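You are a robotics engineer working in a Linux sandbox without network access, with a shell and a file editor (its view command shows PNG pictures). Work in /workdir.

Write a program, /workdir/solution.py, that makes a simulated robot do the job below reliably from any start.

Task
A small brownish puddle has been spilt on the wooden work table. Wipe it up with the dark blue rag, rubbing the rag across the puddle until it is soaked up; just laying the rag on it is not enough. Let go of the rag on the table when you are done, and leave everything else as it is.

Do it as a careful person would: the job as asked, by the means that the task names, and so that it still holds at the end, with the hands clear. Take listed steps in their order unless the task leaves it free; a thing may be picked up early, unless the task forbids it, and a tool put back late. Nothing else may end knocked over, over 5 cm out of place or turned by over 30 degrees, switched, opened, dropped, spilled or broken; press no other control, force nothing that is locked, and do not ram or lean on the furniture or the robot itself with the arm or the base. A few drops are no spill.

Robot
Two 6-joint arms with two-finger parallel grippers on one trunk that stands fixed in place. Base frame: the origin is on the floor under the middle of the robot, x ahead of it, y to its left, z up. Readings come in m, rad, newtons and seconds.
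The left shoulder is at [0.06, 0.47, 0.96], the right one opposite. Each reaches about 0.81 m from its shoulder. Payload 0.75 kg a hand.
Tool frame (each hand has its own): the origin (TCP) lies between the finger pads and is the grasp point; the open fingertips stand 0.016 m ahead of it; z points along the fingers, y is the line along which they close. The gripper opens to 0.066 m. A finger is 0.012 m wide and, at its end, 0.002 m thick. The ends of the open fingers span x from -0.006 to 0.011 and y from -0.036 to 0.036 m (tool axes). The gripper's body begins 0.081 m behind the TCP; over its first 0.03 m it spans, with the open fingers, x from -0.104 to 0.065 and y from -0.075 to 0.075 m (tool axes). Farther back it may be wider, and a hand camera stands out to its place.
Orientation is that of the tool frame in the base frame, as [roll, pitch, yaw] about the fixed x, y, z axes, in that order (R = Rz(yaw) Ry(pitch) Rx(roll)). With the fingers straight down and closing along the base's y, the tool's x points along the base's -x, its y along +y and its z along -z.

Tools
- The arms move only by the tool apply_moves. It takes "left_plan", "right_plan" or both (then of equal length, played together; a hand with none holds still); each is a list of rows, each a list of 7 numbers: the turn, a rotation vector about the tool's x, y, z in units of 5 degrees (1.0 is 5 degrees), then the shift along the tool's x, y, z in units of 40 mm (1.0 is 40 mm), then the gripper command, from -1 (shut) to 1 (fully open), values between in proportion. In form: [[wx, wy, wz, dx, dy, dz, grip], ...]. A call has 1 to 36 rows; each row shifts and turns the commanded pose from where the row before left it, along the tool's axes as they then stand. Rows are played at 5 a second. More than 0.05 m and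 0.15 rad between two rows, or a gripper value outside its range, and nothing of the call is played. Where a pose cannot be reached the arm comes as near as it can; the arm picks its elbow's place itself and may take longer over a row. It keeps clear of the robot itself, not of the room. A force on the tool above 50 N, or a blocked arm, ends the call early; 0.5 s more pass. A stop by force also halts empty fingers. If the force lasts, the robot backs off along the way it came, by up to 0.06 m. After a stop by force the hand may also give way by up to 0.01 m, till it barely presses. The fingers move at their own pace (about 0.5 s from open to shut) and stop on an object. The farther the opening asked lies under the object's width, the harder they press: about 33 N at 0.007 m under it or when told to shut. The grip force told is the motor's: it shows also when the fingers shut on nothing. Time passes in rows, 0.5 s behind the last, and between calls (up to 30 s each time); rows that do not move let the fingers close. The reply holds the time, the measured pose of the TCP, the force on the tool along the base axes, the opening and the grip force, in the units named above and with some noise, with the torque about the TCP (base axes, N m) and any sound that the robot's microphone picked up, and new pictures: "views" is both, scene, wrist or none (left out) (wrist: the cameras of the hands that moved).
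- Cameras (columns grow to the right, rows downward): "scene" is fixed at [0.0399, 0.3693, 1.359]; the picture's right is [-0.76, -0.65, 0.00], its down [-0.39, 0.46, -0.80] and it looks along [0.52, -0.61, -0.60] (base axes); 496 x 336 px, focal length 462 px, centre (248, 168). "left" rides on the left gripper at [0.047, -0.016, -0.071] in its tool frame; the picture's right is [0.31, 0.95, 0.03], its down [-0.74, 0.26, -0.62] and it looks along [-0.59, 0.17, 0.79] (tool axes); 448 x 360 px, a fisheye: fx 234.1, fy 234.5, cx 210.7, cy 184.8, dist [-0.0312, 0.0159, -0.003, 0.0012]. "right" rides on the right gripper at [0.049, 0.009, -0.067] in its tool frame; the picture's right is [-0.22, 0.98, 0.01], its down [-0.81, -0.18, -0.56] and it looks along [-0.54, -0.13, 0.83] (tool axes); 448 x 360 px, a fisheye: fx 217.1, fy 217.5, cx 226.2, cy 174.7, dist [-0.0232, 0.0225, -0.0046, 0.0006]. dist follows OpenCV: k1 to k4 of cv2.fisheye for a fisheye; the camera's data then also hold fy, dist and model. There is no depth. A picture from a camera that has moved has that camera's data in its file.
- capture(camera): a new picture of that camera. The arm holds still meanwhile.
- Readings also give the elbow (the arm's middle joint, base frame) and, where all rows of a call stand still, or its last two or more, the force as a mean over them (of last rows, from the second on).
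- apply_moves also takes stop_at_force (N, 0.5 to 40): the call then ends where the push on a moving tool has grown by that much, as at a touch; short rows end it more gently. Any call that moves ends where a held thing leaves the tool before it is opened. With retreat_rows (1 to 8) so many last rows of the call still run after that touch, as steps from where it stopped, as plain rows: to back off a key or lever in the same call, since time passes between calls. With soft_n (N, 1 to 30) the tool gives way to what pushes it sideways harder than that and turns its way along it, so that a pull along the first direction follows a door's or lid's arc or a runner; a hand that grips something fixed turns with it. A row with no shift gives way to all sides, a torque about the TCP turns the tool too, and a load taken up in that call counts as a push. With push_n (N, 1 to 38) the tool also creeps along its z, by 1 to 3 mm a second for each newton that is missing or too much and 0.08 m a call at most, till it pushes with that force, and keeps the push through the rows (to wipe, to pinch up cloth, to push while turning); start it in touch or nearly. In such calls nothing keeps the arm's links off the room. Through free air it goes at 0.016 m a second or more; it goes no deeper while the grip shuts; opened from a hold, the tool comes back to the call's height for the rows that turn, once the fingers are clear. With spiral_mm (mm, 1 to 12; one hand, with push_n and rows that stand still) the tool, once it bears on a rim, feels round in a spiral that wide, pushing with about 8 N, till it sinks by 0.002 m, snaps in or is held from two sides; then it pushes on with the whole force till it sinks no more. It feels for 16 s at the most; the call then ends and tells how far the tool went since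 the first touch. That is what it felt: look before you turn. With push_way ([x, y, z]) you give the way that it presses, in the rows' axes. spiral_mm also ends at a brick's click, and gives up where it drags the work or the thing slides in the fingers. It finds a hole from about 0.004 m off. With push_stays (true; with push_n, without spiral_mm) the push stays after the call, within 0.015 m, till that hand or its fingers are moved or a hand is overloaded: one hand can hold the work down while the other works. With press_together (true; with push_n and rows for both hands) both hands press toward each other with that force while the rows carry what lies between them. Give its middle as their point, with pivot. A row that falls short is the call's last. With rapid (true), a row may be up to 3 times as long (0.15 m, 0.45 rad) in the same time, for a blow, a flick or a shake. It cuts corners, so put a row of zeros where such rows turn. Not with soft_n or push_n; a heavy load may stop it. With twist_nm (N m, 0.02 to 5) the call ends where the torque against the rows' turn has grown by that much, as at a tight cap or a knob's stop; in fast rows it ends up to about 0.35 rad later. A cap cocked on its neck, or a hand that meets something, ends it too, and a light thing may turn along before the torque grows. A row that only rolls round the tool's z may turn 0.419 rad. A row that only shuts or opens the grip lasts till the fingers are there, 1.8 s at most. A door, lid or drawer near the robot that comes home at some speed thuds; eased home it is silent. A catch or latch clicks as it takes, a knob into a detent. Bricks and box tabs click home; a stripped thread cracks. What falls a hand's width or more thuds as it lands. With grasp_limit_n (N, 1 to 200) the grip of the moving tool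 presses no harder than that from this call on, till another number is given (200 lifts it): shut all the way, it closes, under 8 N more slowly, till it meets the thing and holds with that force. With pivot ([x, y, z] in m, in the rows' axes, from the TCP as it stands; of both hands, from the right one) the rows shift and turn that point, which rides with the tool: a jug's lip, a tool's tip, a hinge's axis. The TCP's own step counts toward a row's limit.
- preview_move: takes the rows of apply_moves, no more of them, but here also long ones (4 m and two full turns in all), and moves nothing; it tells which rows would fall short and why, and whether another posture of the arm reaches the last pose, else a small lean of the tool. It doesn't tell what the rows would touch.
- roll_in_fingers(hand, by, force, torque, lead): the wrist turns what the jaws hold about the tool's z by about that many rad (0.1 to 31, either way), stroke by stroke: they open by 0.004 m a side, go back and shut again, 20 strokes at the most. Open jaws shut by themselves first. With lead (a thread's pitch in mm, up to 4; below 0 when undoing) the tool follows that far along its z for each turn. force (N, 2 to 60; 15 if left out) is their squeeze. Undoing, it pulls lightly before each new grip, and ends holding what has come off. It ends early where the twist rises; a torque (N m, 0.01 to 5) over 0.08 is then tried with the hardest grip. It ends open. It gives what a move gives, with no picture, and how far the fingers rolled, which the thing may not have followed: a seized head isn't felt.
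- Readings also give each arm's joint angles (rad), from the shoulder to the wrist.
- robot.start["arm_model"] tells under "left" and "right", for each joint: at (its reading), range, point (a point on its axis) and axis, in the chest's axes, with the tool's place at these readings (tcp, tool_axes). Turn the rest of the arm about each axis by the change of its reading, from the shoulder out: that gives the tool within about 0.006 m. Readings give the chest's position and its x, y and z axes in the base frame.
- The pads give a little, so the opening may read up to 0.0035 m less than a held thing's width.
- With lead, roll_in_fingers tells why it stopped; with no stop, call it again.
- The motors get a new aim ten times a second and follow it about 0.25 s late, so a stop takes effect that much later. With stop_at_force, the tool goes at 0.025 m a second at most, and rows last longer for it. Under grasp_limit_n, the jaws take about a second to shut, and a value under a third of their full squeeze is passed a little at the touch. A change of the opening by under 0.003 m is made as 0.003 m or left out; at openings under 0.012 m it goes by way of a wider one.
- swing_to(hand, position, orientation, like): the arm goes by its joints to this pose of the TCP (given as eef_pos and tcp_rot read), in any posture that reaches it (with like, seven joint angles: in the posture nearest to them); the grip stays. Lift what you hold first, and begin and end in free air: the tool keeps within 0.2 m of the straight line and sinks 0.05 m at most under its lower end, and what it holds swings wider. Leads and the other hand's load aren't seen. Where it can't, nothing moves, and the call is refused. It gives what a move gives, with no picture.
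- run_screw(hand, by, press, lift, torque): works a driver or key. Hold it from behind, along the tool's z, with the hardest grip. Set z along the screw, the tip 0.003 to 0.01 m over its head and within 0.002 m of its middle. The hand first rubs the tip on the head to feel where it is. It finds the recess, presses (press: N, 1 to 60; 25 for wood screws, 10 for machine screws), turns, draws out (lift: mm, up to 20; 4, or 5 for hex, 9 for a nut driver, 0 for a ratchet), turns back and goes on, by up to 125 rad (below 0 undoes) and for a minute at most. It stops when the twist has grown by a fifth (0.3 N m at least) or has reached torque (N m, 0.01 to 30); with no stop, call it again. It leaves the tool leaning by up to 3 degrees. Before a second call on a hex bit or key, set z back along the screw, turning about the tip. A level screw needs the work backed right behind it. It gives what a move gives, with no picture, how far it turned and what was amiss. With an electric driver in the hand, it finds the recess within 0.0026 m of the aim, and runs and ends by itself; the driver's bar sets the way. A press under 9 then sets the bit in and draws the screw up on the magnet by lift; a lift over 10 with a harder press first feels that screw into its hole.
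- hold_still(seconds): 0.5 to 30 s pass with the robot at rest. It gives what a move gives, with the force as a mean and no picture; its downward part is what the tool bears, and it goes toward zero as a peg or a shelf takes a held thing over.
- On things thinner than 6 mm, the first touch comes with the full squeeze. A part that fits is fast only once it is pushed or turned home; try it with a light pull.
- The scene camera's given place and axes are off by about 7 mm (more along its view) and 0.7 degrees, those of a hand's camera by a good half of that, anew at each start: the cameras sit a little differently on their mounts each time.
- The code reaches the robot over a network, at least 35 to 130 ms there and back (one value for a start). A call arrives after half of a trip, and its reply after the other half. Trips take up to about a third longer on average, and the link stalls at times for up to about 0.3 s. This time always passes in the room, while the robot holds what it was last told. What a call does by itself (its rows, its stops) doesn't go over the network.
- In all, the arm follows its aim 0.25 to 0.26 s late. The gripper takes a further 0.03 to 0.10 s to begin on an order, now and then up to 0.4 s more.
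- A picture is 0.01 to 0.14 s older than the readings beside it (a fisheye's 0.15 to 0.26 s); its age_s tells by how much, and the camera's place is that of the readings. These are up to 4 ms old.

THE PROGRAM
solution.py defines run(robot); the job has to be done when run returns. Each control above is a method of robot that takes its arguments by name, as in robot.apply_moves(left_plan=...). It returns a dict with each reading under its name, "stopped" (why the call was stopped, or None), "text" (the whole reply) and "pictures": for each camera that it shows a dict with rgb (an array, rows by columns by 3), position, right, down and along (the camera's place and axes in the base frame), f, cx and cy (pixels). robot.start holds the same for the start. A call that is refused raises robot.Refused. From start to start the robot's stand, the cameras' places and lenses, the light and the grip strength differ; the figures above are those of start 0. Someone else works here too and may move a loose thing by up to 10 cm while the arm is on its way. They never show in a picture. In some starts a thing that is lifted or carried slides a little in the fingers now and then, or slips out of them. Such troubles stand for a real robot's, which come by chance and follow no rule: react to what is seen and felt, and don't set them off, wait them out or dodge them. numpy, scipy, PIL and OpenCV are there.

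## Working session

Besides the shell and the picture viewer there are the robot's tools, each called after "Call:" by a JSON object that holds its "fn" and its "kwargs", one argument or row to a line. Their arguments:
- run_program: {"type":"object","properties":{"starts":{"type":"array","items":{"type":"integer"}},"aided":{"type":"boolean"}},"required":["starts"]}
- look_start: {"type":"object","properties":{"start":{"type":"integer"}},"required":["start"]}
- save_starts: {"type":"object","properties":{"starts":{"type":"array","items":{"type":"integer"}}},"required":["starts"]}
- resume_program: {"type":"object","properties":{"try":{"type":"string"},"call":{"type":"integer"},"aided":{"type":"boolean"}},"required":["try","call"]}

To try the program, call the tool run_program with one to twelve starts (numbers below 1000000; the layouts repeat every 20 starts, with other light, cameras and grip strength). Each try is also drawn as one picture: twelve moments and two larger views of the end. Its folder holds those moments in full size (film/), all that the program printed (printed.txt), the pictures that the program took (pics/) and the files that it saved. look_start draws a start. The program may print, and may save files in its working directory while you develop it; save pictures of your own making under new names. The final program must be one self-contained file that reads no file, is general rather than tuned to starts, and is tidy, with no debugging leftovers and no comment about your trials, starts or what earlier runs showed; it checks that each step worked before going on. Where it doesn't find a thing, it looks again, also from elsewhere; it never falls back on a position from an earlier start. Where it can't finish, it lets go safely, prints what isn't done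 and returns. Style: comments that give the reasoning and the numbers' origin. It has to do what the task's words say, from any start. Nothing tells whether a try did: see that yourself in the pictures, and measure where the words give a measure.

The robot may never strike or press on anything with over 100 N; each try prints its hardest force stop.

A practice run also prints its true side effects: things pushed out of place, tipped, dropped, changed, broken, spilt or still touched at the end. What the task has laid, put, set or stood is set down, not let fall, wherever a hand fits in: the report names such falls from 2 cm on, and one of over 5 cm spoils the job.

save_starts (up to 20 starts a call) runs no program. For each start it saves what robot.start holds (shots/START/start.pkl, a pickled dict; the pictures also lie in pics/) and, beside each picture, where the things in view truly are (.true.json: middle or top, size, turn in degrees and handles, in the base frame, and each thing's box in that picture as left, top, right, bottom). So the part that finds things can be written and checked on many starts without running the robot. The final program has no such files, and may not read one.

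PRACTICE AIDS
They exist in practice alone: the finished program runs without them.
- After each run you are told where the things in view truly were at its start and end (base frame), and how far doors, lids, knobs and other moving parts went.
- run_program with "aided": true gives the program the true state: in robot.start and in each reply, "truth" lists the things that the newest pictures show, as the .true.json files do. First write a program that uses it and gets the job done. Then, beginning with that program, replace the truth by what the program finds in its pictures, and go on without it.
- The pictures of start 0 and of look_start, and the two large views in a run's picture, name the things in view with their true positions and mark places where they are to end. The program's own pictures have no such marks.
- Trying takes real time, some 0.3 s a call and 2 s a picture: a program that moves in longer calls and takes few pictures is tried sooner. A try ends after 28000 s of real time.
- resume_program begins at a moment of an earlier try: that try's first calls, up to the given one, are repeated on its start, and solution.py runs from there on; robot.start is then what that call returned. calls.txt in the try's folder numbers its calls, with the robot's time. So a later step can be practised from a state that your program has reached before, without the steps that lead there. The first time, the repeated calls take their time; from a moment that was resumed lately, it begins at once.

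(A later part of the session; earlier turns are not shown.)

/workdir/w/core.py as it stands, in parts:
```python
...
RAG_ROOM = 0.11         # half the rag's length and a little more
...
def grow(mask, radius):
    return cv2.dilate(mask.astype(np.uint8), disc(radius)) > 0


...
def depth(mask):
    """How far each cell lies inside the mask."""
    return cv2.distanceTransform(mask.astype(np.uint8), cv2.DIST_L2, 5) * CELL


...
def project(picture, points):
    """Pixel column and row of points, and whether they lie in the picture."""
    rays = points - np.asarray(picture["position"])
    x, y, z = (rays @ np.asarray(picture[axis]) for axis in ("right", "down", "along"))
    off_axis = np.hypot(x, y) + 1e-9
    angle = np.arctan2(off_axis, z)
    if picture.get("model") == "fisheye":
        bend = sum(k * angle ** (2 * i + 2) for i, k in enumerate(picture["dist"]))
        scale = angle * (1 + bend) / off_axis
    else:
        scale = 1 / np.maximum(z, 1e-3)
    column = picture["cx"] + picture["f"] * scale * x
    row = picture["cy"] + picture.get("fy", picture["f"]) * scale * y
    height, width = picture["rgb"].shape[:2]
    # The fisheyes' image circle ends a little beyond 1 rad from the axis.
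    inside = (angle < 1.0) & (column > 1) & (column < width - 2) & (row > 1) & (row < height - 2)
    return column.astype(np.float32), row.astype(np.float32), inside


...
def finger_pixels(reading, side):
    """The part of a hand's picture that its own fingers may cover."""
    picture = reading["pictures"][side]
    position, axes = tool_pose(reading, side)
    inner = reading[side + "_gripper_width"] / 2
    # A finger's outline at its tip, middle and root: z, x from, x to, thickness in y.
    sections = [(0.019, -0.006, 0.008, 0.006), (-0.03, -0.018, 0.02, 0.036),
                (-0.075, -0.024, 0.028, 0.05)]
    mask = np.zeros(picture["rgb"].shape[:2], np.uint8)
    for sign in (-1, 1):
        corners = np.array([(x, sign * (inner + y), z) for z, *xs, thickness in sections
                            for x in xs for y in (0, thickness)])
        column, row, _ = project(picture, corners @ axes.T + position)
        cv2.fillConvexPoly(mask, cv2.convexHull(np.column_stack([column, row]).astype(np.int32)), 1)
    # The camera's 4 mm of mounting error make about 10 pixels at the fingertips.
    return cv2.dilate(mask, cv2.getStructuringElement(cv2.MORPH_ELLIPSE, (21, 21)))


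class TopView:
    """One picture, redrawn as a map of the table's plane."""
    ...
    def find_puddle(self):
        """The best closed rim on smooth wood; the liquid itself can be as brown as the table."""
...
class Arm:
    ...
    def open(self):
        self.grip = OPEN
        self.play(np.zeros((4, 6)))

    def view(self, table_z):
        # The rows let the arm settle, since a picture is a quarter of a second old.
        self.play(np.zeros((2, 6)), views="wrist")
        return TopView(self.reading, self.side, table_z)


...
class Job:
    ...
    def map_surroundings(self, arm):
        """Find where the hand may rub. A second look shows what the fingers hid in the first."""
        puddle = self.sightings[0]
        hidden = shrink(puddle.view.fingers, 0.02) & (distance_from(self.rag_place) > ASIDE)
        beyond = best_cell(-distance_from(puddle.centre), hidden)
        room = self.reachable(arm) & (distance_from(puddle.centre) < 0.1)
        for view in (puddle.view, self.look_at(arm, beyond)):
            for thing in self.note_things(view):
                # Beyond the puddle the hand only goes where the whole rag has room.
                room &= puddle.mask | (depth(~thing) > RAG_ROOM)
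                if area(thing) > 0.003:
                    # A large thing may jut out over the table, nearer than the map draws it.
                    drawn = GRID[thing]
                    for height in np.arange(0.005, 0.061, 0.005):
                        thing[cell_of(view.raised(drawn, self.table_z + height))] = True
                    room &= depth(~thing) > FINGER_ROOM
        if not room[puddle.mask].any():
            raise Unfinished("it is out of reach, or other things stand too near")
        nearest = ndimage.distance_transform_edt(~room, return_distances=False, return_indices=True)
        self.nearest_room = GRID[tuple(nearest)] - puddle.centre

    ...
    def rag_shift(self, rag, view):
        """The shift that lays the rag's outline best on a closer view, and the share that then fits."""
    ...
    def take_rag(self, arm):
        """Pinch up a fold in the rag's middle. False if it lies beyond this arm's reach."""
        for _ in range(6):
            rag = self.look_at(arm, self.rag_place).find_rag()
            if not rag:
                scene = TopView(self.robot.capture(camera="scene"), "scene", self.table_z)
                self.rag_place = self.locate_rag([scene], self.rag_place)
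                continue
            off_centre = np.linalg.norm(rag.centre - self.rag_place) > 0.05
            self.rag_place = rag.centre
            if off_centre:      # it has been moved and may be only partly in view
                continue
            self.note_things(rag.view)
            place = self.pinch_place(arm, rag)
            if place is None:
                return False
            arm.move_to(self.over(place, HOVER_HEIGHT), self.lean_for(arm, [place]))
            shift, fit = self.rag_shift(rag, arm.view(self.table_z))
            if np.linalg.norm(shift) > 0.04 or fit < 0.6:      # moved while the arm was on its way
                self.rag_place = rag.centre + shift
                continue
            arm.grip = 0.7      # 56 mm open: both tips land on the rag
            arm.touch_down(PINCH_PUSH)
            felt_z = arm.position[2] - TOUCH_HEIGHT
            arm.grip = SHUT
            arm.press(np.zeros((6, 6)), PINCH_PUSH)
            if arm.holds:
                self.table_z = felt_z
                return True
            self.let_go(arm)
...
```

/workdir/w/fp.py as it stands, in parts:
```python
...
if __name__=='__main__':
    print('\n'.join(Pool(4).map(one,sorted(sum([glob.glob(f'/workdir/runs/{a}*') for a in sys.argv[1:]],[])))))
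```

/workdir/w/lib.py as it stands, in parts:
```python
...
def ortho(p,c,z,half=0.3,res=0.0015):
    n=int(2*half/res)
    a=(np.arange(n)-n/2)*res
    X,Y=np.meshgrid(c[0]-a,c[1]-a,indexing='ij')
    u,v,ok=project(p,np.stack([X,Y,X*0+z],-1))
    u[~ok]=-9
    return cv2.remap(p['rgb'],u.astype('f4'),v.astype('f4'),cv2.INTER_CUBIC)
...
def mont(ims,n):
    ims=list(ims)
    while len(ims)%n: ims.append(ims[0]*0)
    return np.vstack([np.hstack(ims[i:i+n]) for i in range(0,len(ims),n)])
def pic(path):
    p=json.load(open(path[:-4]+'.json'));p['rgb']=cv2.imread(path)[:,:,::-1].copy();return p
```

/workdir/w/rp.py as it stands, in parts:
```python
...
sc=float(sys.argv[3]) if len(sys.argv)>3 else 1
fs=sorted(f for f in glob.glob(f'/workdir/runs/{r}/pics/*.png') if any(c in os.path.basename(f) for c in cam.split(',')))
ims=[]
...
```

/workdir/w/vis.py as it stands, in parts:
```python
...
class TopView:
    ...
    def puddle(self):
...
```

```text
truly, at the end (base frame, m): dark blue rag middle [0.48, -0.052, 0.754], its own corners [[0.408, 0.008, 0.747], [0.443, 0.011, 0.764], [0.567, -0.033, 0.747], [0.523, 0.003, 0.747]], 50% lying open; wooden craft stick middle [0.615, 0.214, 0.803], turned -129.0 degrees; probe thermometer middle [0.639, 0.062, 0.752], turned 91.0 degrees; wooden craft stick middle [0.665, 0.214, 0.806], turned -133.0 degrees; wooden craft stick middle [0.639, 0.264, 0.804], turned 147.0 degrees; probe sheath middle [0.644, 0.003, 0.752], turned 96.0 degrees; waxy gold tin middle [0.601, -0.081, 0.765], turned -119.0 degrees; white paper serviette middle [0.463, 0.345, 0.747], its own corners [[0.391, 0.367, 0.745], [0.398, 0.375, 0.745], [0.522, 0.391, 0.746], [0.512, 0.396, 0.746]], 53% lying open; wick sticker middle [0.56, 0.299, 0.745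], turned -74.0 degrees; purple wax bowl middle [0.642, 0.245, 0.774], turned -17.0 degrees; wooden craft stick middle [0.629, 0.294, 0.806], turned -140.0 degrees; copper tin lid middle [0.682, 0.05, 0.753], turned -87.0 degrees; gold tin lid middle [0.723, -0.009, 0.784], turned -87.0 degrees; scale unit key middle [0.404, 0.424, 0.767], slid to -0.0 (shut 0.0, open 0.001); shut gold tin middle [0.723, -0.009, 0.767], turned -87.0 degrees; black tin lid middle [0.733, 0.141, 0.751], turned -87.0 degrees
truly, parts that move: scale unit key slides from 0 (shut) to 1 (open) mm: -0 at the start, -0 to -0 on the way, -0 at the end; scale tare key slides from 0 (shut) to 1 (open) mm: -0 at the start, -0 to -0 on the way, -0 at the end; scale power key slides from 0 (shut) to 1 (open) mm: -0 at the start, -0 to -0 on the way, -0 at the end; lighter button slides from 0 (shut) to 4 (open) mm: -0 at the start, -0 to -0 on the way, -0 at the end

start 111: the program ran to its end; ended at 83 s after 28 calls; force stops 0; side effects: none; picture: runs/012_start111/film.png
truly, at the start (base frame, m): dark blue rag middle [0.487, -0.121, 0.75], its own corners [[0.396, -0.064, 0.746], [0.442, -0.047, 0.747], [0.582, -0.122, 0.746], [0.556, -0.077, 0.746]], 55% lying open; waxy gold tin middle [0.637, -0.101, 0.764], turned -79.0 degrees; probe sheath middle [0.677, -0.066, 0.75], turned 91.0 degrees; white paper serviette middle [0.526, 0.291, 0.745], its own corners [[0.456, 0.319, 0.744], [0.464, 0.326, 0.744], [0.588, 0.332, 0.745], [0.579, 0.338, 0.744]], 53% lying open; wooden craft stick middle [0.666, 0.147, 0.801], turned -134.0 degrees; scale unit key middle [0.474, 0.375, 0.766], slid to -0.0 (shut 0.0, open 0.001); probe thermometer middle [0.677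, -0.006, 0.75], turned 86.0 degrees; gold tin lid middle [0.754, -0.084, 0.783], turned -92.0 degrees; copper tin lid middle [0.718, -0.022, 0.751], turned -92.0 degrees; scale tare key middle [0.473, 0.395, 0.766], slid to -0.0 (shut 0.0, open 0.001); wick sticker middle [0.621, 0.215, 0.744], turned -126.0 degrees; lighter button middle [0.702, 0.024, 0.749], slid to -0.0 (shut 0.0, open 0.004); shut gold tin middle [0.754, -0.084, 0.765], turned -92.0 degrees; scale power key middle [0.472, 0.415, 0.766], slid to -0.0 (shut 0.0, open 0.001); wooden craft stick middle [0.694, 0.195, 0.803], turned 142.0 degrees; wooden craft stick middle [0.686, 0.225, 0.805], turned -145.0 degrees
truly, at the end (base frame, m): dark blue rag middle [0.466, -0.107, 0.754], its own corners [[0.388, -0.065, 0.764], [0.413, -0.065, 0.762], [0.54, -0.064, 0.746], [0.499, -0.043, 0.746]], 43% lying open; wooden craft stick middle [0.666, 0.147, 0.801], turned -134.0 degrees; probe thermometer middle [0.677, -0.006, 0.75], turned 86.0 degrees; wick sticker middle [0.621, 0.215, 0.744], turned -126.0 degrees; white paper serviette middle [0.526, 0.291, 0.745], its own corners [[0.456, 0.319, 0.744], [0.464, 0.326, 0.744], [0.588, 0.332, 0.745], [0.579, 0.338, 0.744]], 53% lying open; waxy gold tin middle [0.637, -0.101, 0.764], turned -79.0 degrees; wooden craft stick middle [0.694, 0.195, 0.803], turned 142.0 degrees; wooden craft stick middle [0.716, 0.143, 0.805], turned -138.0 degrees; wooden craft stick middle [0.686, 0.225, 0.805], turned -145.0 degrees; purple wax bowl middle [0.695, 0.175, 0.773], turned -22.0 degrees; lighter button middle [0.702, 0.024, 0.749], slid to -0.0 (shut 0.0, open 0.004); probe sheath middle [0.677, -0.066, 0.75], turned 91.0 degrees; teal gas lighter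 middle [0.714, 0.057, 0.749], turned -98.0 degrees; copper tin lid middle [0.718, -0.022, 0.751], turned -92.0 degrees; scale unit key middle [0.474, 0.375, 0.766], slid to -0.0 (shut 0.0, open 0.001); scale tare key middle [0.473, 0.395, 0.766], slid to -0.0 (shut 0.0, open 0.001)
truly, parts that move: scale unit key slides from 0 (shut) to 1 (open) mm: -0 at the start, -0 to -0 on the way, -0 at the end; scale tare key slides from 0 (shut) to 1 (open) mm: -0 at the start, -0 to -0 on the way, -0 at the end; lighter button slides from 0 (shut) to 4 (open) mm: -0 at the start, -0 to -0 on the way, -0 at the end; scale power key slides from 0 (shut) to 1 (open) mm: -0 at the start, -0 to -0 on the way, -0 at the end; thermometer unit key slides from 0 (shut) to 1 (open) mm: -0 at the start, -0 to -0 on the way, -0 at the end; thermometer power key slides from 0 (shut) to 1 (open) mm: -0 at the start, -0 to -0 on the way, -0 at the end

start 112: the program ran to its end; ended at 93 s after 32 calls; force stops 0; side effects: none; picture: runs/012_start112/film.png
truly, at the start (base frame, m): dark blue rag middle [0.414, -0.05, 0.753], its own corners [[0.319, 0.001, 0.748], [0.364, 0.022, 0.75], [0.509, -0.044, 0.748], [0.48, -0.001, 0.748]], 55% lying open; wooden craft stick middle [0.575, 0.229, 0.804], turned -130.0 degrees; white paper serviette middle [0.425, 0.364, 0.748], its own corners [[0.354, 0.387, 0.746], [0.361, 0.395, 0.747], [0.485, 0.409, 0.747], [0.476, 0.414, 0.747]], 53% lying open; wooden craft stick middle [0.599, 0.279, 0.806], turned 145.0 degrees; wooden craft stick middle [0.59, 0.309, 0.807], turned -141.0 degrees; wooden craft stick middle [0.625, 0.229, 0.807], turned -134.0 degrees; purple wax bowl middle [0.602, 0.26, 0.775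], turned -18.0 degrees; probe thermometer middle [0.596, 0.078, 0.753], turned 90.0 degrees; scale unit key middle [0.368, 0.444, 0.768], slid to -0.0 (shut 0.0, open 0.001); teal gas lighter middle [0.628, 0.143, 0.751], turned -94.0 degrees; wick sticker middle [0.553, 0.392, 0.746], turned -43.0 degrees; scale tare key middle [0.366, 0.464, 0.768], slid to -0.0 (shut 0.0, open 0.001); waxy gold tin middle [0.559, -0.077, 0.766], turned -112.0 degrees; scale power key middle [0.363, 0.484, 0.768], slid to -0.0 (shut 0.0, open 0.001); probe sheath middle [0.599, 0.018, 0.753], turned 94.0 degrees; copper tin lid middle [0.638, 0.064, 0.754], turned -88.0 degrees
truly, at the end (base frame, m): dark blue rag middle [0.442, -0.024, 0.755], its own corners [[0.39, 0.042, 0.748], [0.395, 0.042, 0.771], [0.533, -0.015, 0.748], [0.491, 0.028, 0.748]], 48% lying open; wooden craft stick middle [0.575, 0.229, 0.804], turned -130.0 degrees; probe thermometer middle [0.596, 0.078, 0.753], turned 90.0 degrees; wooden craft stick middle [0.625, 0.229, 0.807], turned -134.0 degrees; wooden craft stick middle [0.599, 0.279, 0.806], turned 145.0 degrees; probe sheath middle [0.599, 0.018, 0.753], turned 94.0 degrees; white paper serviette middle [0.425, 0.364, 0.748], its own corners [[0.354, 0.387, 0.746], [0.361, 0.395, 0.747], [0.485, 0.409, 0.747], [0.476, 0.414, 0.747]], 53% lying open; lighter button middle [0.619, 0.11, 0.751], slid to -0.0 (shut 0.0, open 0.004); purple wax bowl middle [0.602, 0.26, 0.775], turned -18.0 degrees; wooden craft stick middle [0.59, 0.309, 0.807], turned -141.0 degrees; waxy gold tin middle [0.559, -0.077, 0.766], turned -112.0 degrees; teal gas lighter middle [0.628, 0.143, 0.751], turned -94.0 degrees; copper tin lid middle [0.638, 0.064, 0.754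], turned -88.0 degrees; scale unit key middle [0.368, 0.444, 0.768], slid to -0.0 (shut 0.0, open 0.001); gold tin lid middle [0.672, -0.03, 0.786], turned -76.0 degrees; black tin lid middle [0.691, 0.154, 0.752], turned -88.0 degrees
truly, parts that move: scale unit key slides from 0 (shut) to 1 (open) mm: -0 at the start, -0 to -0 on the way, -0 at the end; scale tare key slides from 0 (shut) to 1 (open) mm: -0 at the start, -0 to -0 on the way, -0 at the end; scale power key slides from 0 (shut) to 1 (open) mm: -0 at the start, -0 to -0 on the way, -0 at the end; lighter button slides from 0 (shut) to 4 (open) mm: -0 at the start, -0 to -0 on the way, -0 at the end; thermometer unit key slides from 0 (shut) to 1 (open) mm: -0 at the start, -0 to -0 on the way, -0 at the end

start 113: the program ran to its end; ended at 85 s after 30 calls; force stops 0; side effects: none; picture: runs/012_start113/film.png
truly, at the start (base frame, m): dark blue rag middle [0.491, -0.082, 0.74], its own corners [[0.404, -0.019, 0.735], [0.451, -0.004, 0.737], [0.587, -0.089, 0.735], [0.563, -0.042, 0.735]], 55% lying open; waxy gold tin middle [0.638, -0.064, 0.753], turned -115.0 degrees; white paper serviette middle [0.555, 0.327, 0.735], its own corners [[0.488, 0.359, 0.733], [0.496, 0.366, 0.734], [0.621, 0.364, 0.734], [0.612, 0.371, 0.734]], 53% lying open; wooden craft stick middle [0.687, 0.174, 0.791], turned -138.0 degrees; wick sticker middle [0.639, 0.233, 0.733], turned -137.0 degrees
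truly, at the end (base frame, m): dark blue rag middle [0.489, -0.065, 0.743], its own corners [[0.48, 0.033, 0.738], [0.465, 0.002, 0.77], [0.566, -0.09, 0.735], [0.546, -0.041, 0.735]], 45% lying open; wooden craft stick middle [0.687, 0.174, 0.791], turned -138.0 degrees; probe thermometer middle [0.688, 0.022, 0.74], turned 83.0 degrees; wick sticker middle [0.639, 0.233, 0.733], turned -137.0 degrees; waxy gold tin middle [0.638, -0.064, 0.753], turned -115.0 degrees; wooden craft stick middle [0.736, 0.168, 0.794], turned -142.0 degrees; wooden craft stick middle [0.717, 0.221, 0.793], turned 138.0 degrees; white paper serviette middle [0.555, 0.327, 0.735], its own corners [[0.488, 0.359, 0.733], [0.496, 0.366, 0.734], [0.621, 0.364, 0.734], [0.612, 0.371, 0.734]], 53% lying open; wooden craft stick middle [0.712, 0.252, 0.794], turned -149.0 degrees; purple wax bowl middle [0.717, 0.201, 0.762], turned -26.0 degrees; probe sheath middle [0.684, -0.038, 0.74], turned 87.0 degrees; teal gas lighter middle [0.728, 0.082, 0.738], turned -102.0 degrees; copper tin lid middle [0.728, 0.003, 0.741], turned -96.0 degrees; scale unit key middle [0.509, 0.414, 0.755], slid to -0.0 (shut 0.0, open 0.001); gold tin lid middle [0.76, -0.061, 0.773], turned -96.0 degrees; black tin lid middle [0.793, 0.085, 0.739], turned -96.0 degrees
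truly, parts that move: scale unit key slides from 0 (shut) to 1 (open) mm: -0 at the start, -0 to -0 on the way, -0 at the end; scale tare key slides from 0 (shut) to 1 (open) mm: -0 at the start, -0 to -0 on the way, -0 at the end; scale power key slides from 0 (shut) to 1 (open) mm: -0 at the start, -0 to -0 on the way, -0 at the end; thermometer unit key slides from 0 (shut) to 1 (open) mm: -0 at the start, -0 to -0 on the way, -0 at the end; thermometer power key slides from 0 (shut) to 1 (open) mm: -0 at the start, -0 to -0 on the way, -0 at the end; lighter button slides from 0 (shut) to 4 (open) mm: -0 at the start, -0 to -0 on the way, -0 at the end

start 114: the program ran to its end; ended at 101 s after 33 calls; force stops 0; side effects: none; picture: runs/012_start114/film.png
truly, at the start (base frame, m): dark blue rag middle [0.601, -0.745, 0.755], its own corners [[0.506, -0.695, 0.751], [0.55, -0.674, 0.752], [0.696, -0.739, 0.751], [0.667, -0.696, 0.751]], 55% lying open; crumpled tissue middle [0.563, 0.094, 0.761]; scale tare key middle [0.55, -0.232, 0.77], slid to -0.0 (shut 0.0, open 0.001); scale unit key middle [0.552, -0.252, 0.77], slid to -0.0 (shut 0.0, open 0.001); white kitchen scale middle [0.622, -0.186, 0.765], turned -82.0 degrees; white paper serviette middle [0.61, -0.332, 0.75], its own corners [[0.538, -0.309, 0.748], [0.545, -0.301, 0.749], [0.669, -0.286, 0.749], [0.66, -0.281, 0.749]], 53% lying open
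truly, at the end (base frame, m): dark blue rag middle [0.592, -0.762, 0.755], its own corners [[0.524, -0.692, 0.751], [0.567, -0.694, 0.756], [0.679, -0.756, 0.751], [0.653, -0.717, 0.751]], 51% lying open; wooden craft stick middle [0.76, -0.465, 0.806], turned -130.0 degrees; wick sticker middle [0.644, -0.396, 0.749], turned -147.0 degrees; wooden craft stick middle [0.784, -0.415, 0.808], turned 146.0 degrees; wooden craft stick middle [0.81, -0.465, 0.809], turned -134.0 degrees; probe thermometer middle [0.782, -0.617, 0.755], turned 90.0 degrees; wooden craft stick middle [0.775, -0.385, 0.81], turned -141.0 degrees; white paper serviette middle [0.61, -0.332, 0.75], its own corners [[0.538, -0.309, 0.748], [0.545, -0.301, 0.749], [0.669, -0.286, 0.749], [0.66, -0.281, 0.749]], 53% lying open; purple wax bowl middle [0.787, -0.434, 0.777], turned -18.0 degrees; lighter button middle [0.805, -0.584, 0.753], slid to -0.0 (shut 0.0, open 0.004); teal gas lighter middle [0.814, -0.552, 0.753], turned -94.0 degrees; probe sheath middle [0.786, -0.676, 0.755], turned 95.0 degrees; copper tin lid middle [0.824, -0.63, 0.756], turned -88.0 degrees; scale unit key middle [0.552, -0.252, 0.77], slid to -0.0 (shut 0.0, open 0.001); waxy gold tin middle [0.774, -0.758, 0.768], turned -101.0 degrees; scale tare key middle [0.55, -0.232, 0.77], slid to -0.0 (shut 0.0, open 0.001)
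truly, parts that move: scale tare key slides from 0 (shut) to 1 (open) mm: -0 at the start, -0 to -0 on the way, -0 at the end; scale unit key slides from 0 (shut) to 1 (open) mm: -0 at the start, -0 to -0 on the way, -0 at the end; lighter button slides from 0 (shut) to 4 (open) mm: -0 at the start, -0 to -0 on the way, -0 at the end; scale power key slides from 0 (shut) to 1 (open) mm: -0 at the start, -0 to -0 on the way, -0 at the end; thermometer unit key slides from 0 (shut) to 1 (open) mm: -0 at the start, -0 to -0 on the way, -0 at the end; thermometer power key slides from 0 (shut) to 1 (open) mm: -0 at the start, -0 to -0 on the way, -0 at the end

start 115: the program ran to its end; ended at 84 s after 29 calls; force stops 0; side effects: none; picture: runs/012_start115/film.png
truly, at the start (base frame, m): dark blue rag middle [0.426, -0.039, 0.74], its own corners [[0.327, 0.005, 0.736], [0.37, 0.029, 0.737], [0.52, -0.026, 0.736], [0.488, 0.015, 0.736]], 55% lying open; wooden craft stick middle [0.565, 0.252, 0.792], turned -126.0 degrees; white paper serviette middle [0.405, 0.375, 0.736], its own corners [[0.332, 0.393, 0.734], [0.338, 0.401, 0.734], [0.461, 0.425, 0.735], [0.451, 0.429, 0.734]], 53% lying open; wooden craft stick middle [0.573, 0.333, 0.795], turned -137.0 degrees; wooden craft stick middle [0.585, 0.304, 0.793], turned 150.0 degrees; wooden craft stick middle [0.614, 0.256, 0.795], turned -130.0 degrees; scale unit key middle [0.342, 0.45, 0.756], slid to -0.0 (shut 0.0, open 0.001); purple wax bowl middle [0.589, 0.285, 0.763], turned -14.0 degrees; scale tare key middle [0.338, 0.47, 0.756], slid to -0.0 (shut 0.0, open 0.001); wick sticker middle [0.555, 0.362, 0.734], turned -126.0 degrees; scale power key middle [0.334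, 0.49, 0.756], slid to -0.0 (shut 0.0, open 0.001); probe thermometer middle [0.597, 0.103, 0.74], turned 94.0 degrees; waxy gold tin middle [0.633, -0.062, 0.754], turned -49.0 degrees; teal gas lighter middle [0.624, 0.17, 0.739], turned -90.0 degrees; lighter button middle [0.618, 0.136, 0.739], slid to -0.0 (shut 0.0, open 0.004); white kitchen scale middle [0.407, 0.521, 0.751], turned -78.0 degrees
truly, at the end (base frame, m): dark blue rag middle [0.468, -0.017, 0.741], its own corners [[0.405, 0.034, 0.736], [0.417, 0.036, 0.749], [0.545, 0.021, 0.736], [0.51, 0.046, 0.736]], 47% lying open; wooden craft stick middle [0.565, 0.252, 0.792], turned -126.0 degrees; probe thermometer middle [0.597, 0.103, 0.74], turned 94.0 degrees; white paper serviette middle [0.405, 0.375, 0.736], its own corners [[0.332, 0.393, 0.734], [0.338, 0.401, 0.734], [0.461, 0.425, 0.735], [0.451, 0.429, 0.734]], 53% lying open; wooden craft stick middle [0.614, 0.256, 0.795], turned -130.0 degrees; wooden craft stick middle [0.585, 0.304, 0.793], turned 150.0 degrees; probe sheath middle [0.605, 0.043, 0.74], turned 99.0 degrees; lighter button middle [0.618, 0.136, 0.739], slid to -0.0 (shut 0.0, open 0.004); purple wax bowl middle [0.589, 0.285, 0.763], turned -14.0 degrees; wooden craft stick middle [0.573, 0.333, 0.795], turned -137.0 degrees; teal gas lighter middle [0.624, 0.17, 0.739], turned -90.0 degrees; copper tin lid middle [0.64, 0.093, 0.741], turned -84.0 degrees; wick sticker middle [0.555, 0.362, 0.734], turned -126.0 degrees; waxy gold tin middle [0.633, -0.062, 0.754], turned -49.0 degrees; black tin lid middle [0.687, 0.187, 0.739], turned -84.0 degrees; gold tin lid middle [0.698, 0.012, 0.773], turned -122.0 degrees
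truly, parts that move: scale unit key slides from 0 (shut) to 1 (open) mm: -0 at the start, -0 to -0 on the way, -0 at the end; scale tare key slides from 0 (shut) to 1 (open) mm: -0 at the start, -0 to -0 on the way, -0 at the end; scale power key slides from 0 (shut) to 1 (open) mm: -0 at the start, -0 to -0 on the way, -0 at the end; lighter button slides from 0 (shut) to 4 (open) mm: -0 at the start, -0 to -0 on the way, -0 at the end; thermometer unit key slides from 0 (shut) to 1 (open) mm: -0 at the start, -0 to -0 on the way, -0 at the end; thermometer power key slides from 0 (shut) to 1 (open) mm: -0 at the start, -0 to -0 on the way, -0 at the end

start 116: the program ran to its end; ended at 91 s after 31 calls; force stops 0; side effects: none; picture: runs/012_start116/film.png
truly, at the start (base frame, m): dark blue rag middle [0.474, -0.087, 0.746], its own corners [[0.38, -0.036, 0.741], [0.425, -0.015, 0.742], [0.57, -0.083, 0.741], [0.541, -0.039, 0.741]], 55% lying open; white paper serviette middle [0.49, 0.326, 0.741], its own corners [[0.418, 0.35, 0.739], [0.426, 0.358, 0.739], [0.55, 0.371, 0.74], [0.541, 0.376, 0.74]], 53% lying open; wooden craft stick middle [0.638, 0.19, 0.797], turned -131.0 degrees; wooden craft stick middle [0.663, 0.24, 0.798], turned 145.0 degrees; scale unit key middle [0.434, 0.407, 0.761], slid to -0.0 (shut 0.0, open 0.001); wooden craft stick middle [0.654, 0.27, 0.8], turned -142.0 degrees; probe thermometer middle [0.657, 0.038, 0.745], turned 89.0 degrees; wooden craft stick middle [0.688, 0.189, 0.8], turned -135.0 degrees; purple wax bowl middle [0.665, 0.221, 0.768], turned -19.0 degrees; scale tare key middle [0.431, 0.427, 0.761], slid to -0.0 (shut 0.0, open 0.001); wick sticker middle [0.599, 0.337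, 0.739], turned -142.0 degrees; scale power key middle [0.429, 0.447, 0.761], slid to -0.0 (shut 0.0, open 0.001); teal gas lighter middle [0.69, 0.103, 0.744], turned -95.0 degrees; probe sheath middle [0.661, -0.022, 0.745], turned 94.0 degrees; copper tin lid middle [0.699, 0.025, 0.746], turned -89.0 degrees; white kitchen scale middle [0.505, 0.472, 0.756], turned -83.0 degrees
truly, at the end (base frame, m): dark blue rag middle [0.497, -0.074, 0.749], its own corners [[0.407, -0.029, 0.744], [0.445, -0.014, 0.759], [0.585, -0.047, 0.741], [0.53, -0.011, 0.741]], 51% lying open; wooden craft stick middle [0.638, 0.19, 0.797], turned -131.0 degrees; probe thermometer middle [0.657, 0.038, 0.745], turned 89.0 degrees; wooden craft stick middle [0.688, 0.189, 0.8], turned -135.0 degrees; wooden craft stick middle [0.663, 0.24, 0.798], turned 145.0 degrees; probe sheath middle [0.661, -0.022, 0.745], turned 94.0 degrees; white paper serviette middle [0.49, 0.326, 0.741], its own corners [[0.418, 0.35, 0.739], [0.426, 0.358, 0.739], [0.55, 0.371, 0.74], [0.541, 0.376, 0.74]], 53% lying open; purple wax bowl middle [0.665, 0.221, 0.768], turned -19.0 degrees; wooden craft stick middle [0.654, 0.27, 0.8], turned -142.0 degrees; copper tin lid middle [0.699, 0.025, 0.746], turned -89.0 degrees; gold tin lid middle [0.739, -0.035, 0.778], turned -89.0 degrees; waxy gold tin middle [0.682, -0.112, 0.759], turned -98.0 degrees; wick sticker middle [0.599, 0.337, 0.739], turned -142.0 degrees; scale unit key middle [0.434, 0.407, 0.761], slid to -0.0 (shut 0.0, open 0.001); shut gold tin middle [0.739, -0.035, 0.76], turned -89.0 degrees; scale tare key middle [0.431, 0.427, 0.761], slid to -0.0 (shut 0.0, open 0.001)
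truly, parts that move: scale unit key slides from 0 (shut) to 1 (open) mm: -0 at the start, -0 to -0 on the way, -0 at the end; scale tare key slides from 0 (shut) to 1 (open) mm: -0 at the start, -0 to -0 on the way, -0 at the end; scale power key slides from 0 (shut) to 1 (open) mm: -0 at the start, -0 to -0 on the way, -0 at the end; thermometer unit key slides from 0 (shut) to 1 (open) mm: -0 at the start, -0 to -0 on the way, -0 at the end; lighter button slides from 0 (shut) to 4 (open) mm: -0 at the start, -0 to -0 on the way, -0 at the end

start 118: the program ran to its end; ended at 92 s after 30 calls; force stops 0; side effects: none; picture: runs/012_start118/film.png
truly, at the start (base frame, m): dark blue rag middle [0.425, -0.041, 0.749], its own corners [[0.327, 0.004, 0.744], [0.37, 0.027, 0.746], [0.519, -0.029, 0.744], [0.487, 0.012, 0.744]], 55% lying open; wooden craft stick middle [0.567, 0.248, 0.8], turned -127.0 degrees; wooden craft stick middle [0.576, 0.329, 0.803], turned -137.0 degrees; wooden craft stick middle [0.588, 0.3, 0.802], turned 149.0 degrees; wooden craft stick middle [0.616, 0.251, 0.803], turned -131.0 degrees; white paper serviette middle [0.408, 0.372, 0.744], its own corners [[0.336, 0.391, 0.742], [0.342, 0.399, 0.743], [0.465, 0.422, 0.743], [0.455, 0.427, 0.743]], 53% lying open; purple wax bowl middle [0.591, 0.281, 0.771], turned -15.0 degrees; wick sticker middle [0.527, 0.395, 0.742], turned -133.0 degrees; scale unit key middle [0.346, 0.449, 0.764], slid to -0.0 (shut 0.0, open 0.001); scale tare key middle [0.342, 0.469, 0.764], slid to -0.0 (shut 0.0, open 0.001); scale power key middle [0.339, 0.488, 0.764], slid to -0.0 (shut 0.0, open 0.001); white kitchen scale middle [0.412, 0.519, 0.759], turned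 -79.0 degrees; speckled purple bowl middle [0.657, 0.433, 0.771], turned -85.0 degrees; gold tin lid middle [0.71, 0.284, 0.765], turned -85.0 degrees; waxy gold tin middle [0.598, -0.064, 0.762], turned -65.0 degrees; lavender oil bottle middle [0.704, 0.346, 0.753], turned -68.0 degrees
truly, at the end (base frame, m): dark blue rag middle [0.458, -0.024, 0.75], its own corners [[0.393, 0.04, 0.744], [0.429, 0.025, 0.749], [0.548, -0.01, 0.744], [0.505, 0.028, 0.744]], 48% lying open; wooden craft stick middle [0.567, 0.248, 0.8], turned -127.0 degrees; probe thermometer middle [0.597, 0.099, 0.749], turned 94.0 degrees; wooden craft stick middle [0.616, 0.251, 0.803], turned -131.0 degrees; white paper serviette middle [0.408, 0.372, 0.744], its own corners [[0.336, 0.391, 0.742], [0.342, 0.399, 0.743], [0.465, 0.422, 0.743], [0.455, 0.427, 0.743]], 53% lying open; wooden craft stick middle [0.588, 0.3, 0.802], turned 149.0 degrees; probe sheath middle [0.605, 0.039, 0.749], turned 98.0 degrees; lighter button middle [0.619, 0.132, 0.747], slid to -0.0 (shut 0.0, open 0.004); purple wax bowl middle [0.591, 0.281, 0.771], turned -15.0 degrees; wooden craft stick middle [0.576, 0.329, 0.803], turned -137.0 degrees; teal gas lighter middle [0.626, 0.166, 0.747], turned -91.0 degrees; copper tin lid middle [0.64, 0.088, 0.75], turned -85.0 degrees; waxy gold tin middle [0.598, -0.064, 0.762], turned -65.0 degrees; scale unit key middle [0.346, 0.449, 0.764], slid to -0.0 (shut 0.0, open 0.001); gold tin lid middle [0.685, 0.032, 0.781], turned -85.0 degrees; wick sticker middle [0.527, 0.395, 0.742], turned -133.0 degrees
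truly, parts that move: scale unit key slides from 0 (shut) to 1 (open) mm: -0 at the start, -0 to -0 on the way, -0 at the end; scale tare key slides from 0 (shut) to 1 (open) mm: -0 at the start, -0 to -0 on the way, -0 at the end; scale power key slides from 0 (shut) to 1 (open) mm: -0 at the start, -0 to -0 on the way, -0 at the end; lighter button slides from 0 (shut) to 4 (open) mm: -0 at the start, -0 to -0 on the way, -0 at the end; thermometer unit key slides from 0 (shut) to 1 (open) mm: -0 at the start, -0 to -0 on the way, -0 at the end; thermometer power key slides from 0 (shut) to 1 (open) mm: -0 at the start, -0 to -0 on the way, -0 at the end

start 119: the program ran to its end; ended at 83 s after 29 calls; force stops 0; side effects: none; picture: runs/012_start119/film.png
truly, at the start (base frame, m): dark blue rag middle [0.472, -0.084, 0.74], its own corners [[0.378, -0.031, 0.735], [0.424, -0.011, 0.737], [0.567, -0.081, 0.735], [0.539, -0.037, 0.735]], 55% lying open; white paper serviette middle [0.493, 0.329, 0.735], its own corners [[0.423, 0.355, 0.733], [0.43, 0.362, 0.734], [0.554, 0.373, 0.734], [0.545, 0.379, 0.734]], 53% lying open; wooden craft stick middle [0.64, 0.191, 0.791], turned -132.0 degrees; wooden craft stick middle [0.657, 0.271, 0.794], turned -143.0 degrees; wooden craft stick middle [0.665, 0.241, 0.793], turned 144.0 degrees; scale unit key middle [0.439, 0.411, 0.755], slid to -0.0 (shut 0.0, open 0.001); wick sticker middle [0.606, 0.327, 0.733], turned -119.0 degrees; scale tare key middle [0.436, 0.431, 0.755], slid to -0.0 (shut 0.0, open 0.001); purple wax bowl middle [0.667, 0.221, 0.762], turned -20.0 degrees; wooden craft stick middle [0.689, 0.19, 0.794], turned -136.0 degrees; scale power key middle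 [0.434, 0.451, 0.755], slid to -0.0 (shut 0.0, open 0.001); white kitchen scale middle [0.51, 0.475, 0.75], turned -84.0 degrees; waxy gold tin middle [0.643, -0.144, 0.753], turned -77.0 degrees; probe thermometer middle [0.657, 0.039, 0.74], turned 89.0 degrees; teal gas lighter middle [0.691, 0.103, 0.738], turned -96.0 degrees; lighter button middle [0.681, 0.071, 0.738], slid to -0.0 (shut 0.0, open 0.004)
truly, at the end (base frame, m): dark blue rag middle [0.469, -0.066, 0.74], its own corners [[0.369, -0.027, 0.735], [0.413, -0.003, 0.737], [0.562, -0.046, 0.735], [0.526, -0.008, 0.735]], 55% lying open; wooden craft stick middle [0.64, 0.191, 0.791], turned -132.0 degrees; probe thermometer middle [0.657, 0.039, 0.74], turned 89.0 degrees; white paper serviette middle [0.493, 0.329, 0.735], its own corners [[0.423, 0.355, 0.733], [0.43, 0.362, 0.734], [0.554, 0.373, 0.734], [0.545, 0.379, 0.734]], 53% lying open; wooden craft stick middle [0.689, 0.19, 0.794], turned -136.0 degrees; wooden craft stick middle [0.665, 0.241, 0.793], turned 144.0 degrees; probe sheath middle [0.659, -0.021, 0.74], turned 93.0 degrees; lighter button middle [0.681, 0.071, 0.738], slid to -0.0 (shut 0.0, open 0.004); purple wax bowl middle [0.667, 0.221, 0.762], turned -20.0 degrees; wooden craft stick middle [0.657, 0.271, 0.794], turned -143.0 degrees; teal gas lighter middle [0.691, 0.103, 0.738], turned -96.0 degrees; copper tin lid middle [0.699, 0.025, 0.741], turned -90.0 degrees; wick sticker middle [0.606, 0.327, 0.733], turned -119.0 degrees; scale unit key middle [0.439, 0.411, 0.755], slid to -0.0 (shut 0.0, open 0.001); waxy gold tin middle [0.643, -0.144, 0.753], turned -77.0 degrees; gold tin lid middle [0.737, -0.036, 0.773], turned -90.0 degrees
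truly, parts that move: scale unit key slides from 0 (shut) to 1 (open) mm: -0 at the start, -0 to -0 on the way, -0 at the end; scale tare key slides from 0 (shut) to 1 (open) mm: -0 at the start, -0 to -0 on the way, -0 at the end; scale power key slides from 0 (shut) to 1 (open) mm: -0 at the start, -0 to -0 on the way, -0 at the end; lighter button slides from 0 (shut) to 4 (open) mm: -0 at the start, -0 to -0 on the way, -0 at the end; thermometer unit key slides from 0 (shut) to 1 (open) mm: -0 at the start, -0 to -0 on the way, -0 at the end; thermometer power key slides from 0 (shut) to 1 (open) mm: -0 at the start, -0 to -0 on the way, -0 at the end
```

```bash
cd /workdir/w && cat > fin.py <<'E'
# before / after / boosted views from the pictures that a run left in pics/
import sys,glob
from lib import ortho,mont,pic
from core import *
import core
core.finger_pixels=lambda r,s: np.zeros(r['pictures'][s]['rgb'].shape[:2],'u1')
ims=[]
for r in sorted(sum([glob.glob(f'/workdir/runs/{a}*') for a in sys.argv[1:]],[])):
    F=[f for f in sorted(glob.glob(r+'/pics/*.png')) if 'scene' not in f.split('/')[-1] and not f.split('/')[-1].startswith('000')]
    last=pic(F[-1]);best=None
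    for f in F[:-1]:
        q=pic(f)
        if np.linalg.norm(np.array(q['position'])-last['position'])<0.05:
            p=TopView({'pictures':{'left':q}},'left',0.74).find_puddle()
            if p and (not best or p.score>best[0].score): best=(p,q)
    p,q=best
    for i,q in enumerate([q,last,last]):
        im=ortho(q,p.centre,0.74,0.13,0.001)[:,:,::-1].copy()
        if i==2:
            l=np.log(cv2.GaussianBlur(im,(0,0),1.2)+4.);l=l-np.median(l[60:200,60:200].reshape(-1,3),0);m=l.mean(2,keepdims=True)
            im=(128+400*m+1200*(l-m)).clip(0,255).astype('u1')
        if i==0: cv2.putText(im,r.split('/')[-1],(5,20),0,0.6,(0,255,0),2)
        ims.append(im)
cv2.imwrite('o.png',mont(ims,6))
E
ls ../runs/012_start48/pics | head -30 | tr '\n' ' '; python3 fin.py 012; for f in ../runs/012*; do echo $(basename $f) $(grep -h "locate_puddle" $f/log.txt | cut -c20-34) $(grep -h "wet_spots\|rag_shift" $f/log.txt) minw $(grep "push[41]" $f/log.txt | grep -o " w0[.0-9]*" | sort | head -1) $(grep find_rag $f/log.txt | tail -1 | cut -c14-); done; grep -h "\['" ../runs/012*/log.txt | cut -c1-330 | head -5
```

```text
000_left.json 000_left.png 000_right.json 000_right.png 000_scene.json 000_scene.png 004_left.json 004_left.png 006_left.json 006_left.png 009_left.json 009_left.png 011_left.json 011_left.png 042_left.json 042_left.png 044_left.json 044_left.png 012_start109 [S(left 1.17 [0 rag_shift -> [[ 0.004 -0.004] 0.9838038] wet_spots -> mask 0.0cm2 minw w0.0084 S(left 0.75 [ 0.479 -0.022] 138)
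012_start110 [S(left 1.19 [0 rag_shift -> [[0.008 0. ] 0.8916579] wet_spots -> mask 0.6cm2 [0.424 0.004] minw w0.0078 S(left 0.81 [ 0.479 -0.073] 163)
012_start111 [S(left 1.22 [0 rag_shift -> [[0.02 0. ] 0.94197154] wet_spots -> mask 0.0cm2 minw w0.0081 S(left 0.59 [ 0.463 -0.104] 110)
012_start112 [S(left 1.22 [0 rag_shift -> [[0.012 0.006] 0.9336901] wet_spots -> mask 1.4cm2 [0.354 0.024] minw w0.0078 S(left 0.78 [ 0.438 -0.045] 156)
012_start113 [S(left 0.99 [0 rag_shift -> [[-0.01 -0.01] 0.9801554] wet_spots -> mask 0.0cm2 minw w0.0078 S(left 0.69 [ 0.511 -0.076] 132)
012_start114 [S(right 1.18 [ rag_shift -> [[0.008 0.004] 0.92746454] wet_spots -> mask 0.0cm2 minw w0.0078 S(right 0.88 [ 0.594 -0.775] 161)
012_start115 [S(left 1.21 [0 rag_shift -> [[ 0.006 -0.002] 0.9907006] wet_spots -> mask 0.0cm2 minw w0.0084 S(left 0.74 [ 0.466 -0.012] 136)
012_start116 [S(left 1.16 [0 rag_shift -> [[0.024 0.006] 0.95502675] wet_spots -> mask 0.0cm2 minw w0.0076 S(left 0.84 [ 0.49 -0.093] 158)
012_start118 [S(left 1.13 [0 rag_shift -> [[0. 0.] 0.96131384] wet_spots -> mask 0.0cm2 minw w0.0077 S(left 0.75 [ 0.465 -0.037] 147)
012_start119 [S(left 1.18 [0 rag_shift -> [[ 0.01 -0.002] 0.9955893] wet_spots -> mask 0.0cm2 minw w0.0081 S(left 0.72 [ 0.464 -0.06 ] 153)
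012_start48 [S(left 1.17 [0 rag_shift -> [[0. 0.006] 0.9857409] wet_spots -> mask 0.0cm2 minw w0.0078 S(left 0.84 [ 0.488 -0.105] 151)
012_start57 [S(right 1.14 [ rag_shift -> [[ 0.006 -0.008] 0.91862565] wet_spots -> mask 0.0cm2 minw w0.0084 S(right 0.95 [ 0.589 -0.742] 172)
```

View /workdir/w/o.png

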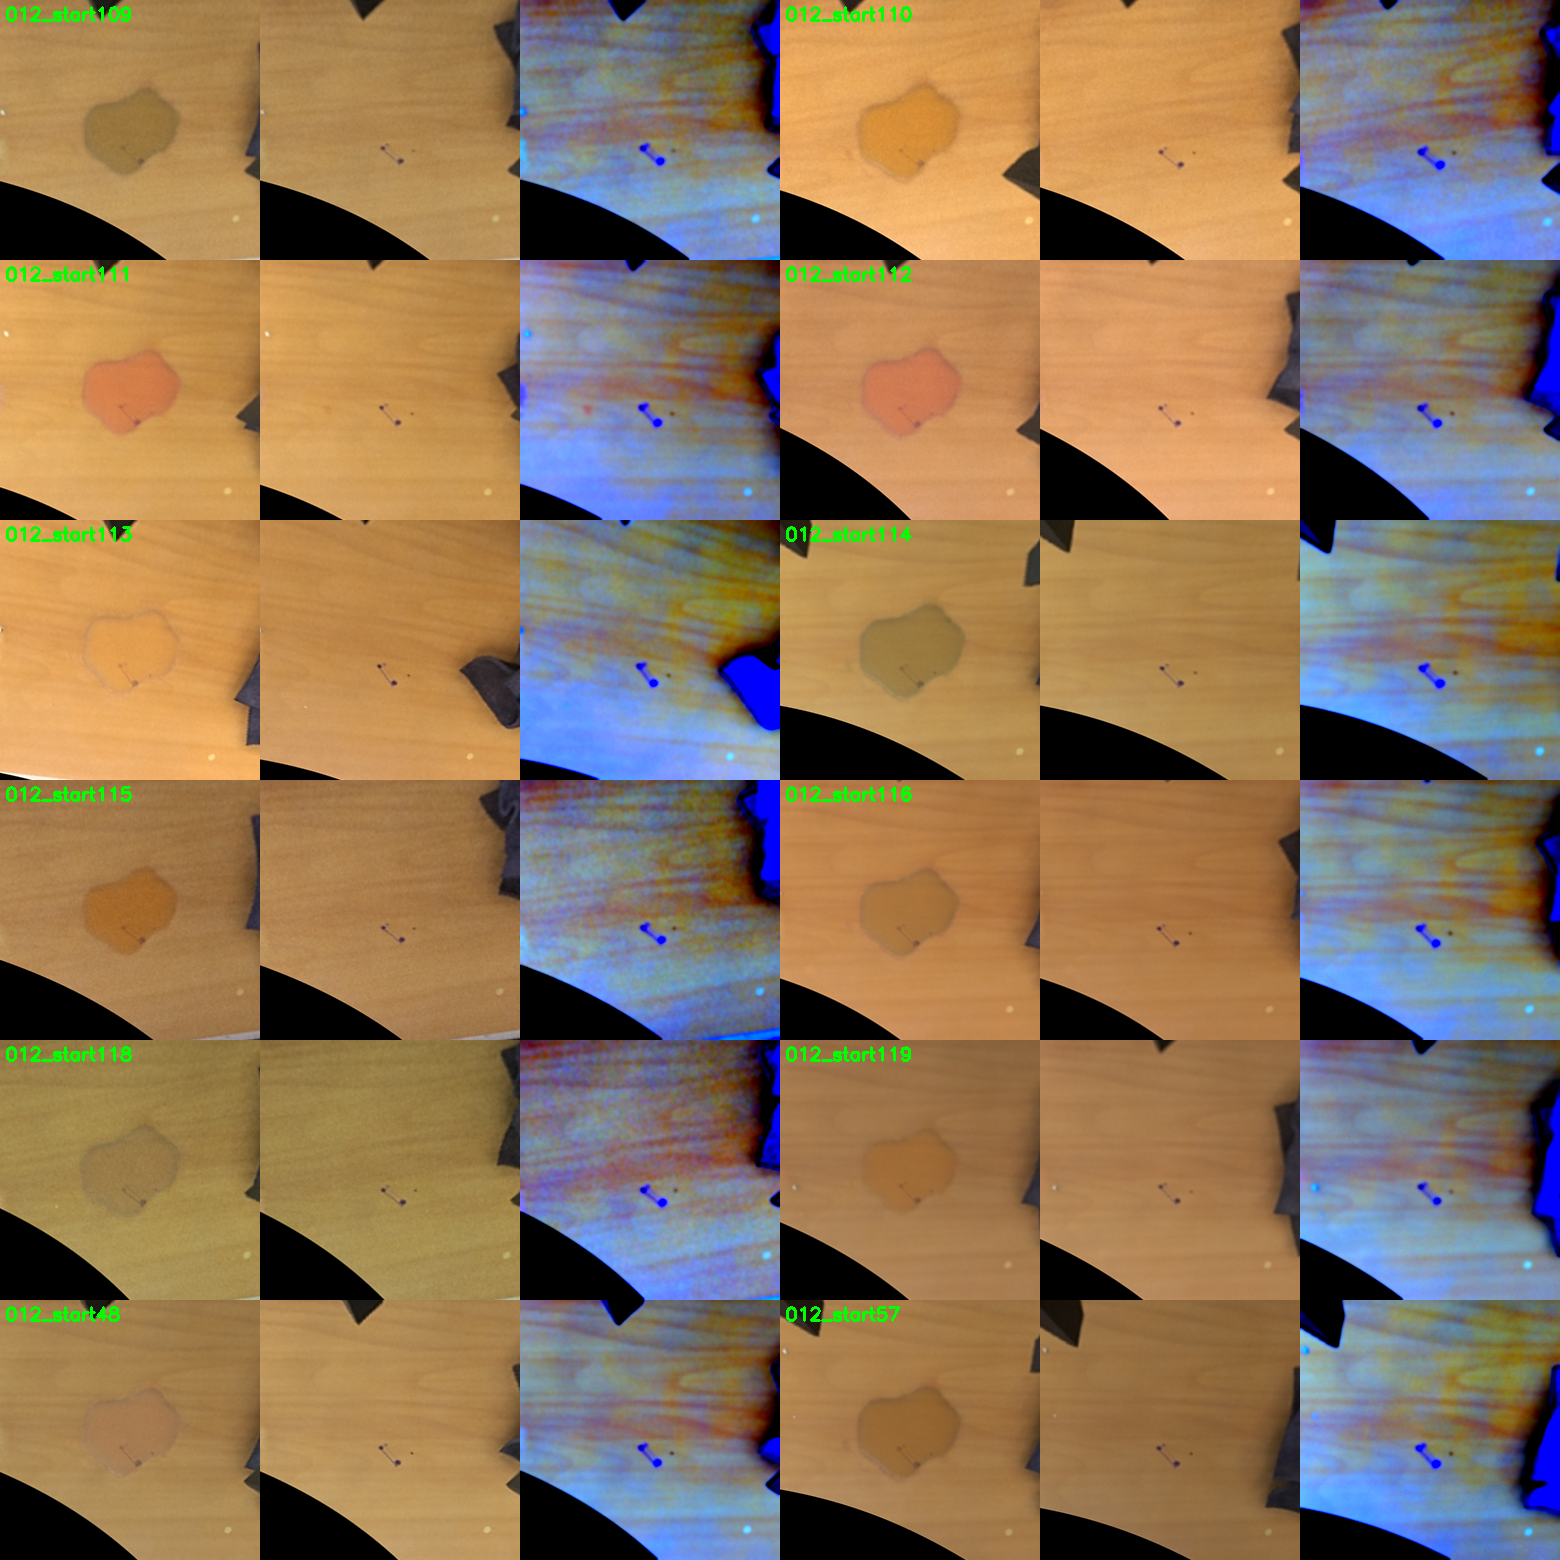

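```bash
cd /workdir/w && python3 - <<'E'
s=open('core.py').read()
def sub(a,b):
    global s
    assert a in s,a
    s=s.replace(a,b)
sub('''                # Beyond the puddle the hand only goes where the whole rag has room.
                room &= puddle.mask | (depth(~thing) > RAG_ROOM)
''','''                # Beyond the puddle and its splashes, the hand only goes where the whole rag has room.
                room &= grow(puddle.mask, 0.012) | (depth(~thing) > RAG_ROOM)
''')
sub('''        for _ in range(6):
            rag = self.look_at''','''        approached = []
        for _ in range(8):
            rag = self.look_at''')
sub('''            shift, fit = self.rag_shift(rag, arm.view(self.table_z))
            if np.linalg.norm(shift) > 0.04 or fit < 0.6:      # moved while the arm was on its way
                self.rag_place = rag.centre + shift
                continue
''','''            # It may have been moved meanwhile; the camera's own error shifts it by under 3 cm.
            # A poor fit doesn't count once a fresh look has shown the rag in the same place.
            shift, fit = self.rag_shift(rag, arm.view(self.table_z))
            confirmed = any(np.linalg.norm(rag.centre - before) < 0.015 for before in approached)
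            approached.append(rag.centre)
            if not confirmed and (np.linalg.norm(shift) > 0.035 or fit < 0.6):
                self.rag_place = rag.centre + shift
                continue
''')
open('core.py','w').write(s)
E
cat core.py tail.py > ../solution.py; python3 dry.py; tail -1 log.txt
```

```text
3.4006333351135254
  wet_spots -> mask 0.0cm2 
```

Call:
{"fn": "save_starts", "kwargs": {
  "starts": [200,201,202,203,204,205,206,207,208,209,210,211,212,213,214,215,216,217,218,219]
}}

```text
shots/200: start.pkl, pics/000_scene.true.json, pics/000_right.true.json, pics/000_left.true.json
shots/201: start.pkl, pics/000_scene.true.json, pics/000_right.true.json, pics/000_left.true.json
shots/202: start.pkl, pics/000_scene.true.json, pics/000_right.true.json, pics/000_left.true.json
shots/203: start.pkl, pics/000_scene.true.json, pics/000_right.true.json, pics/000_left.true.json
shots/204: start.pkl, pics/000_scene.true.json, pics/000_right.true.json, pics/000_left.true.json
shots/205: start.pkl, pics/000_scene.true.json, pics/000_right.true.json, pics/000_left.true.json
shots/206: start.pkl, pics/000_scene.true.json, pics/000_right.true.json, pics/000_left.true.json
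shots/207: start.pkl, pics/000_scene.true.json, pics/000_right.true.json, pics/000_left.true.json
shots/208: start.pkl, pics/000_scene.true.json, pics/000_right.true.json, pics/000_left.true.json
shots/209: start.pkl, pics/000_scene.true.json, pics/000_right.true.json, pics/000_left.true.json
shots/210: start.pkl, pics/000_scene.true.json, pics/000_right.true.json, pics/000_left.true.json
shots/211: start.pkl, pics/000_scene.true.json, pics/000_right.true.json, pics/000_left.true.json
shots/212: start.pkl, pics/000_scene.true.json, pics/000_right.true.json, pics/000_left.true.json
shots/213: start.pkl, pics/000_scene.true.json, pics/000_right.true.json, pics/000_left.true.json
shots/214: start.pkl, pics/000_scene.true.json, pics/000_right.true.json, pics/000_left.true.json
shots/215: start.pkl, pics/000_scene.true.json, pics/000_right.true.json, pics/000_left.true.json
shots/216: start.pkl, pics/000_scene.true.json, pics/000_right.true.json, pics/000_left.true.json
shots/217: start.pkl, pics/000_scene.true.json, pics/000_right.true.json, pics/000_left.true.json
shots/218: start.pkl, pics/000_scene.true.json, pics/000_right.true.json, pics/000_left.true.json
shots/219: start.pkl, pics/000_scene.true.json, pics/000_right.true.json, pics/000_left.true.json
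```

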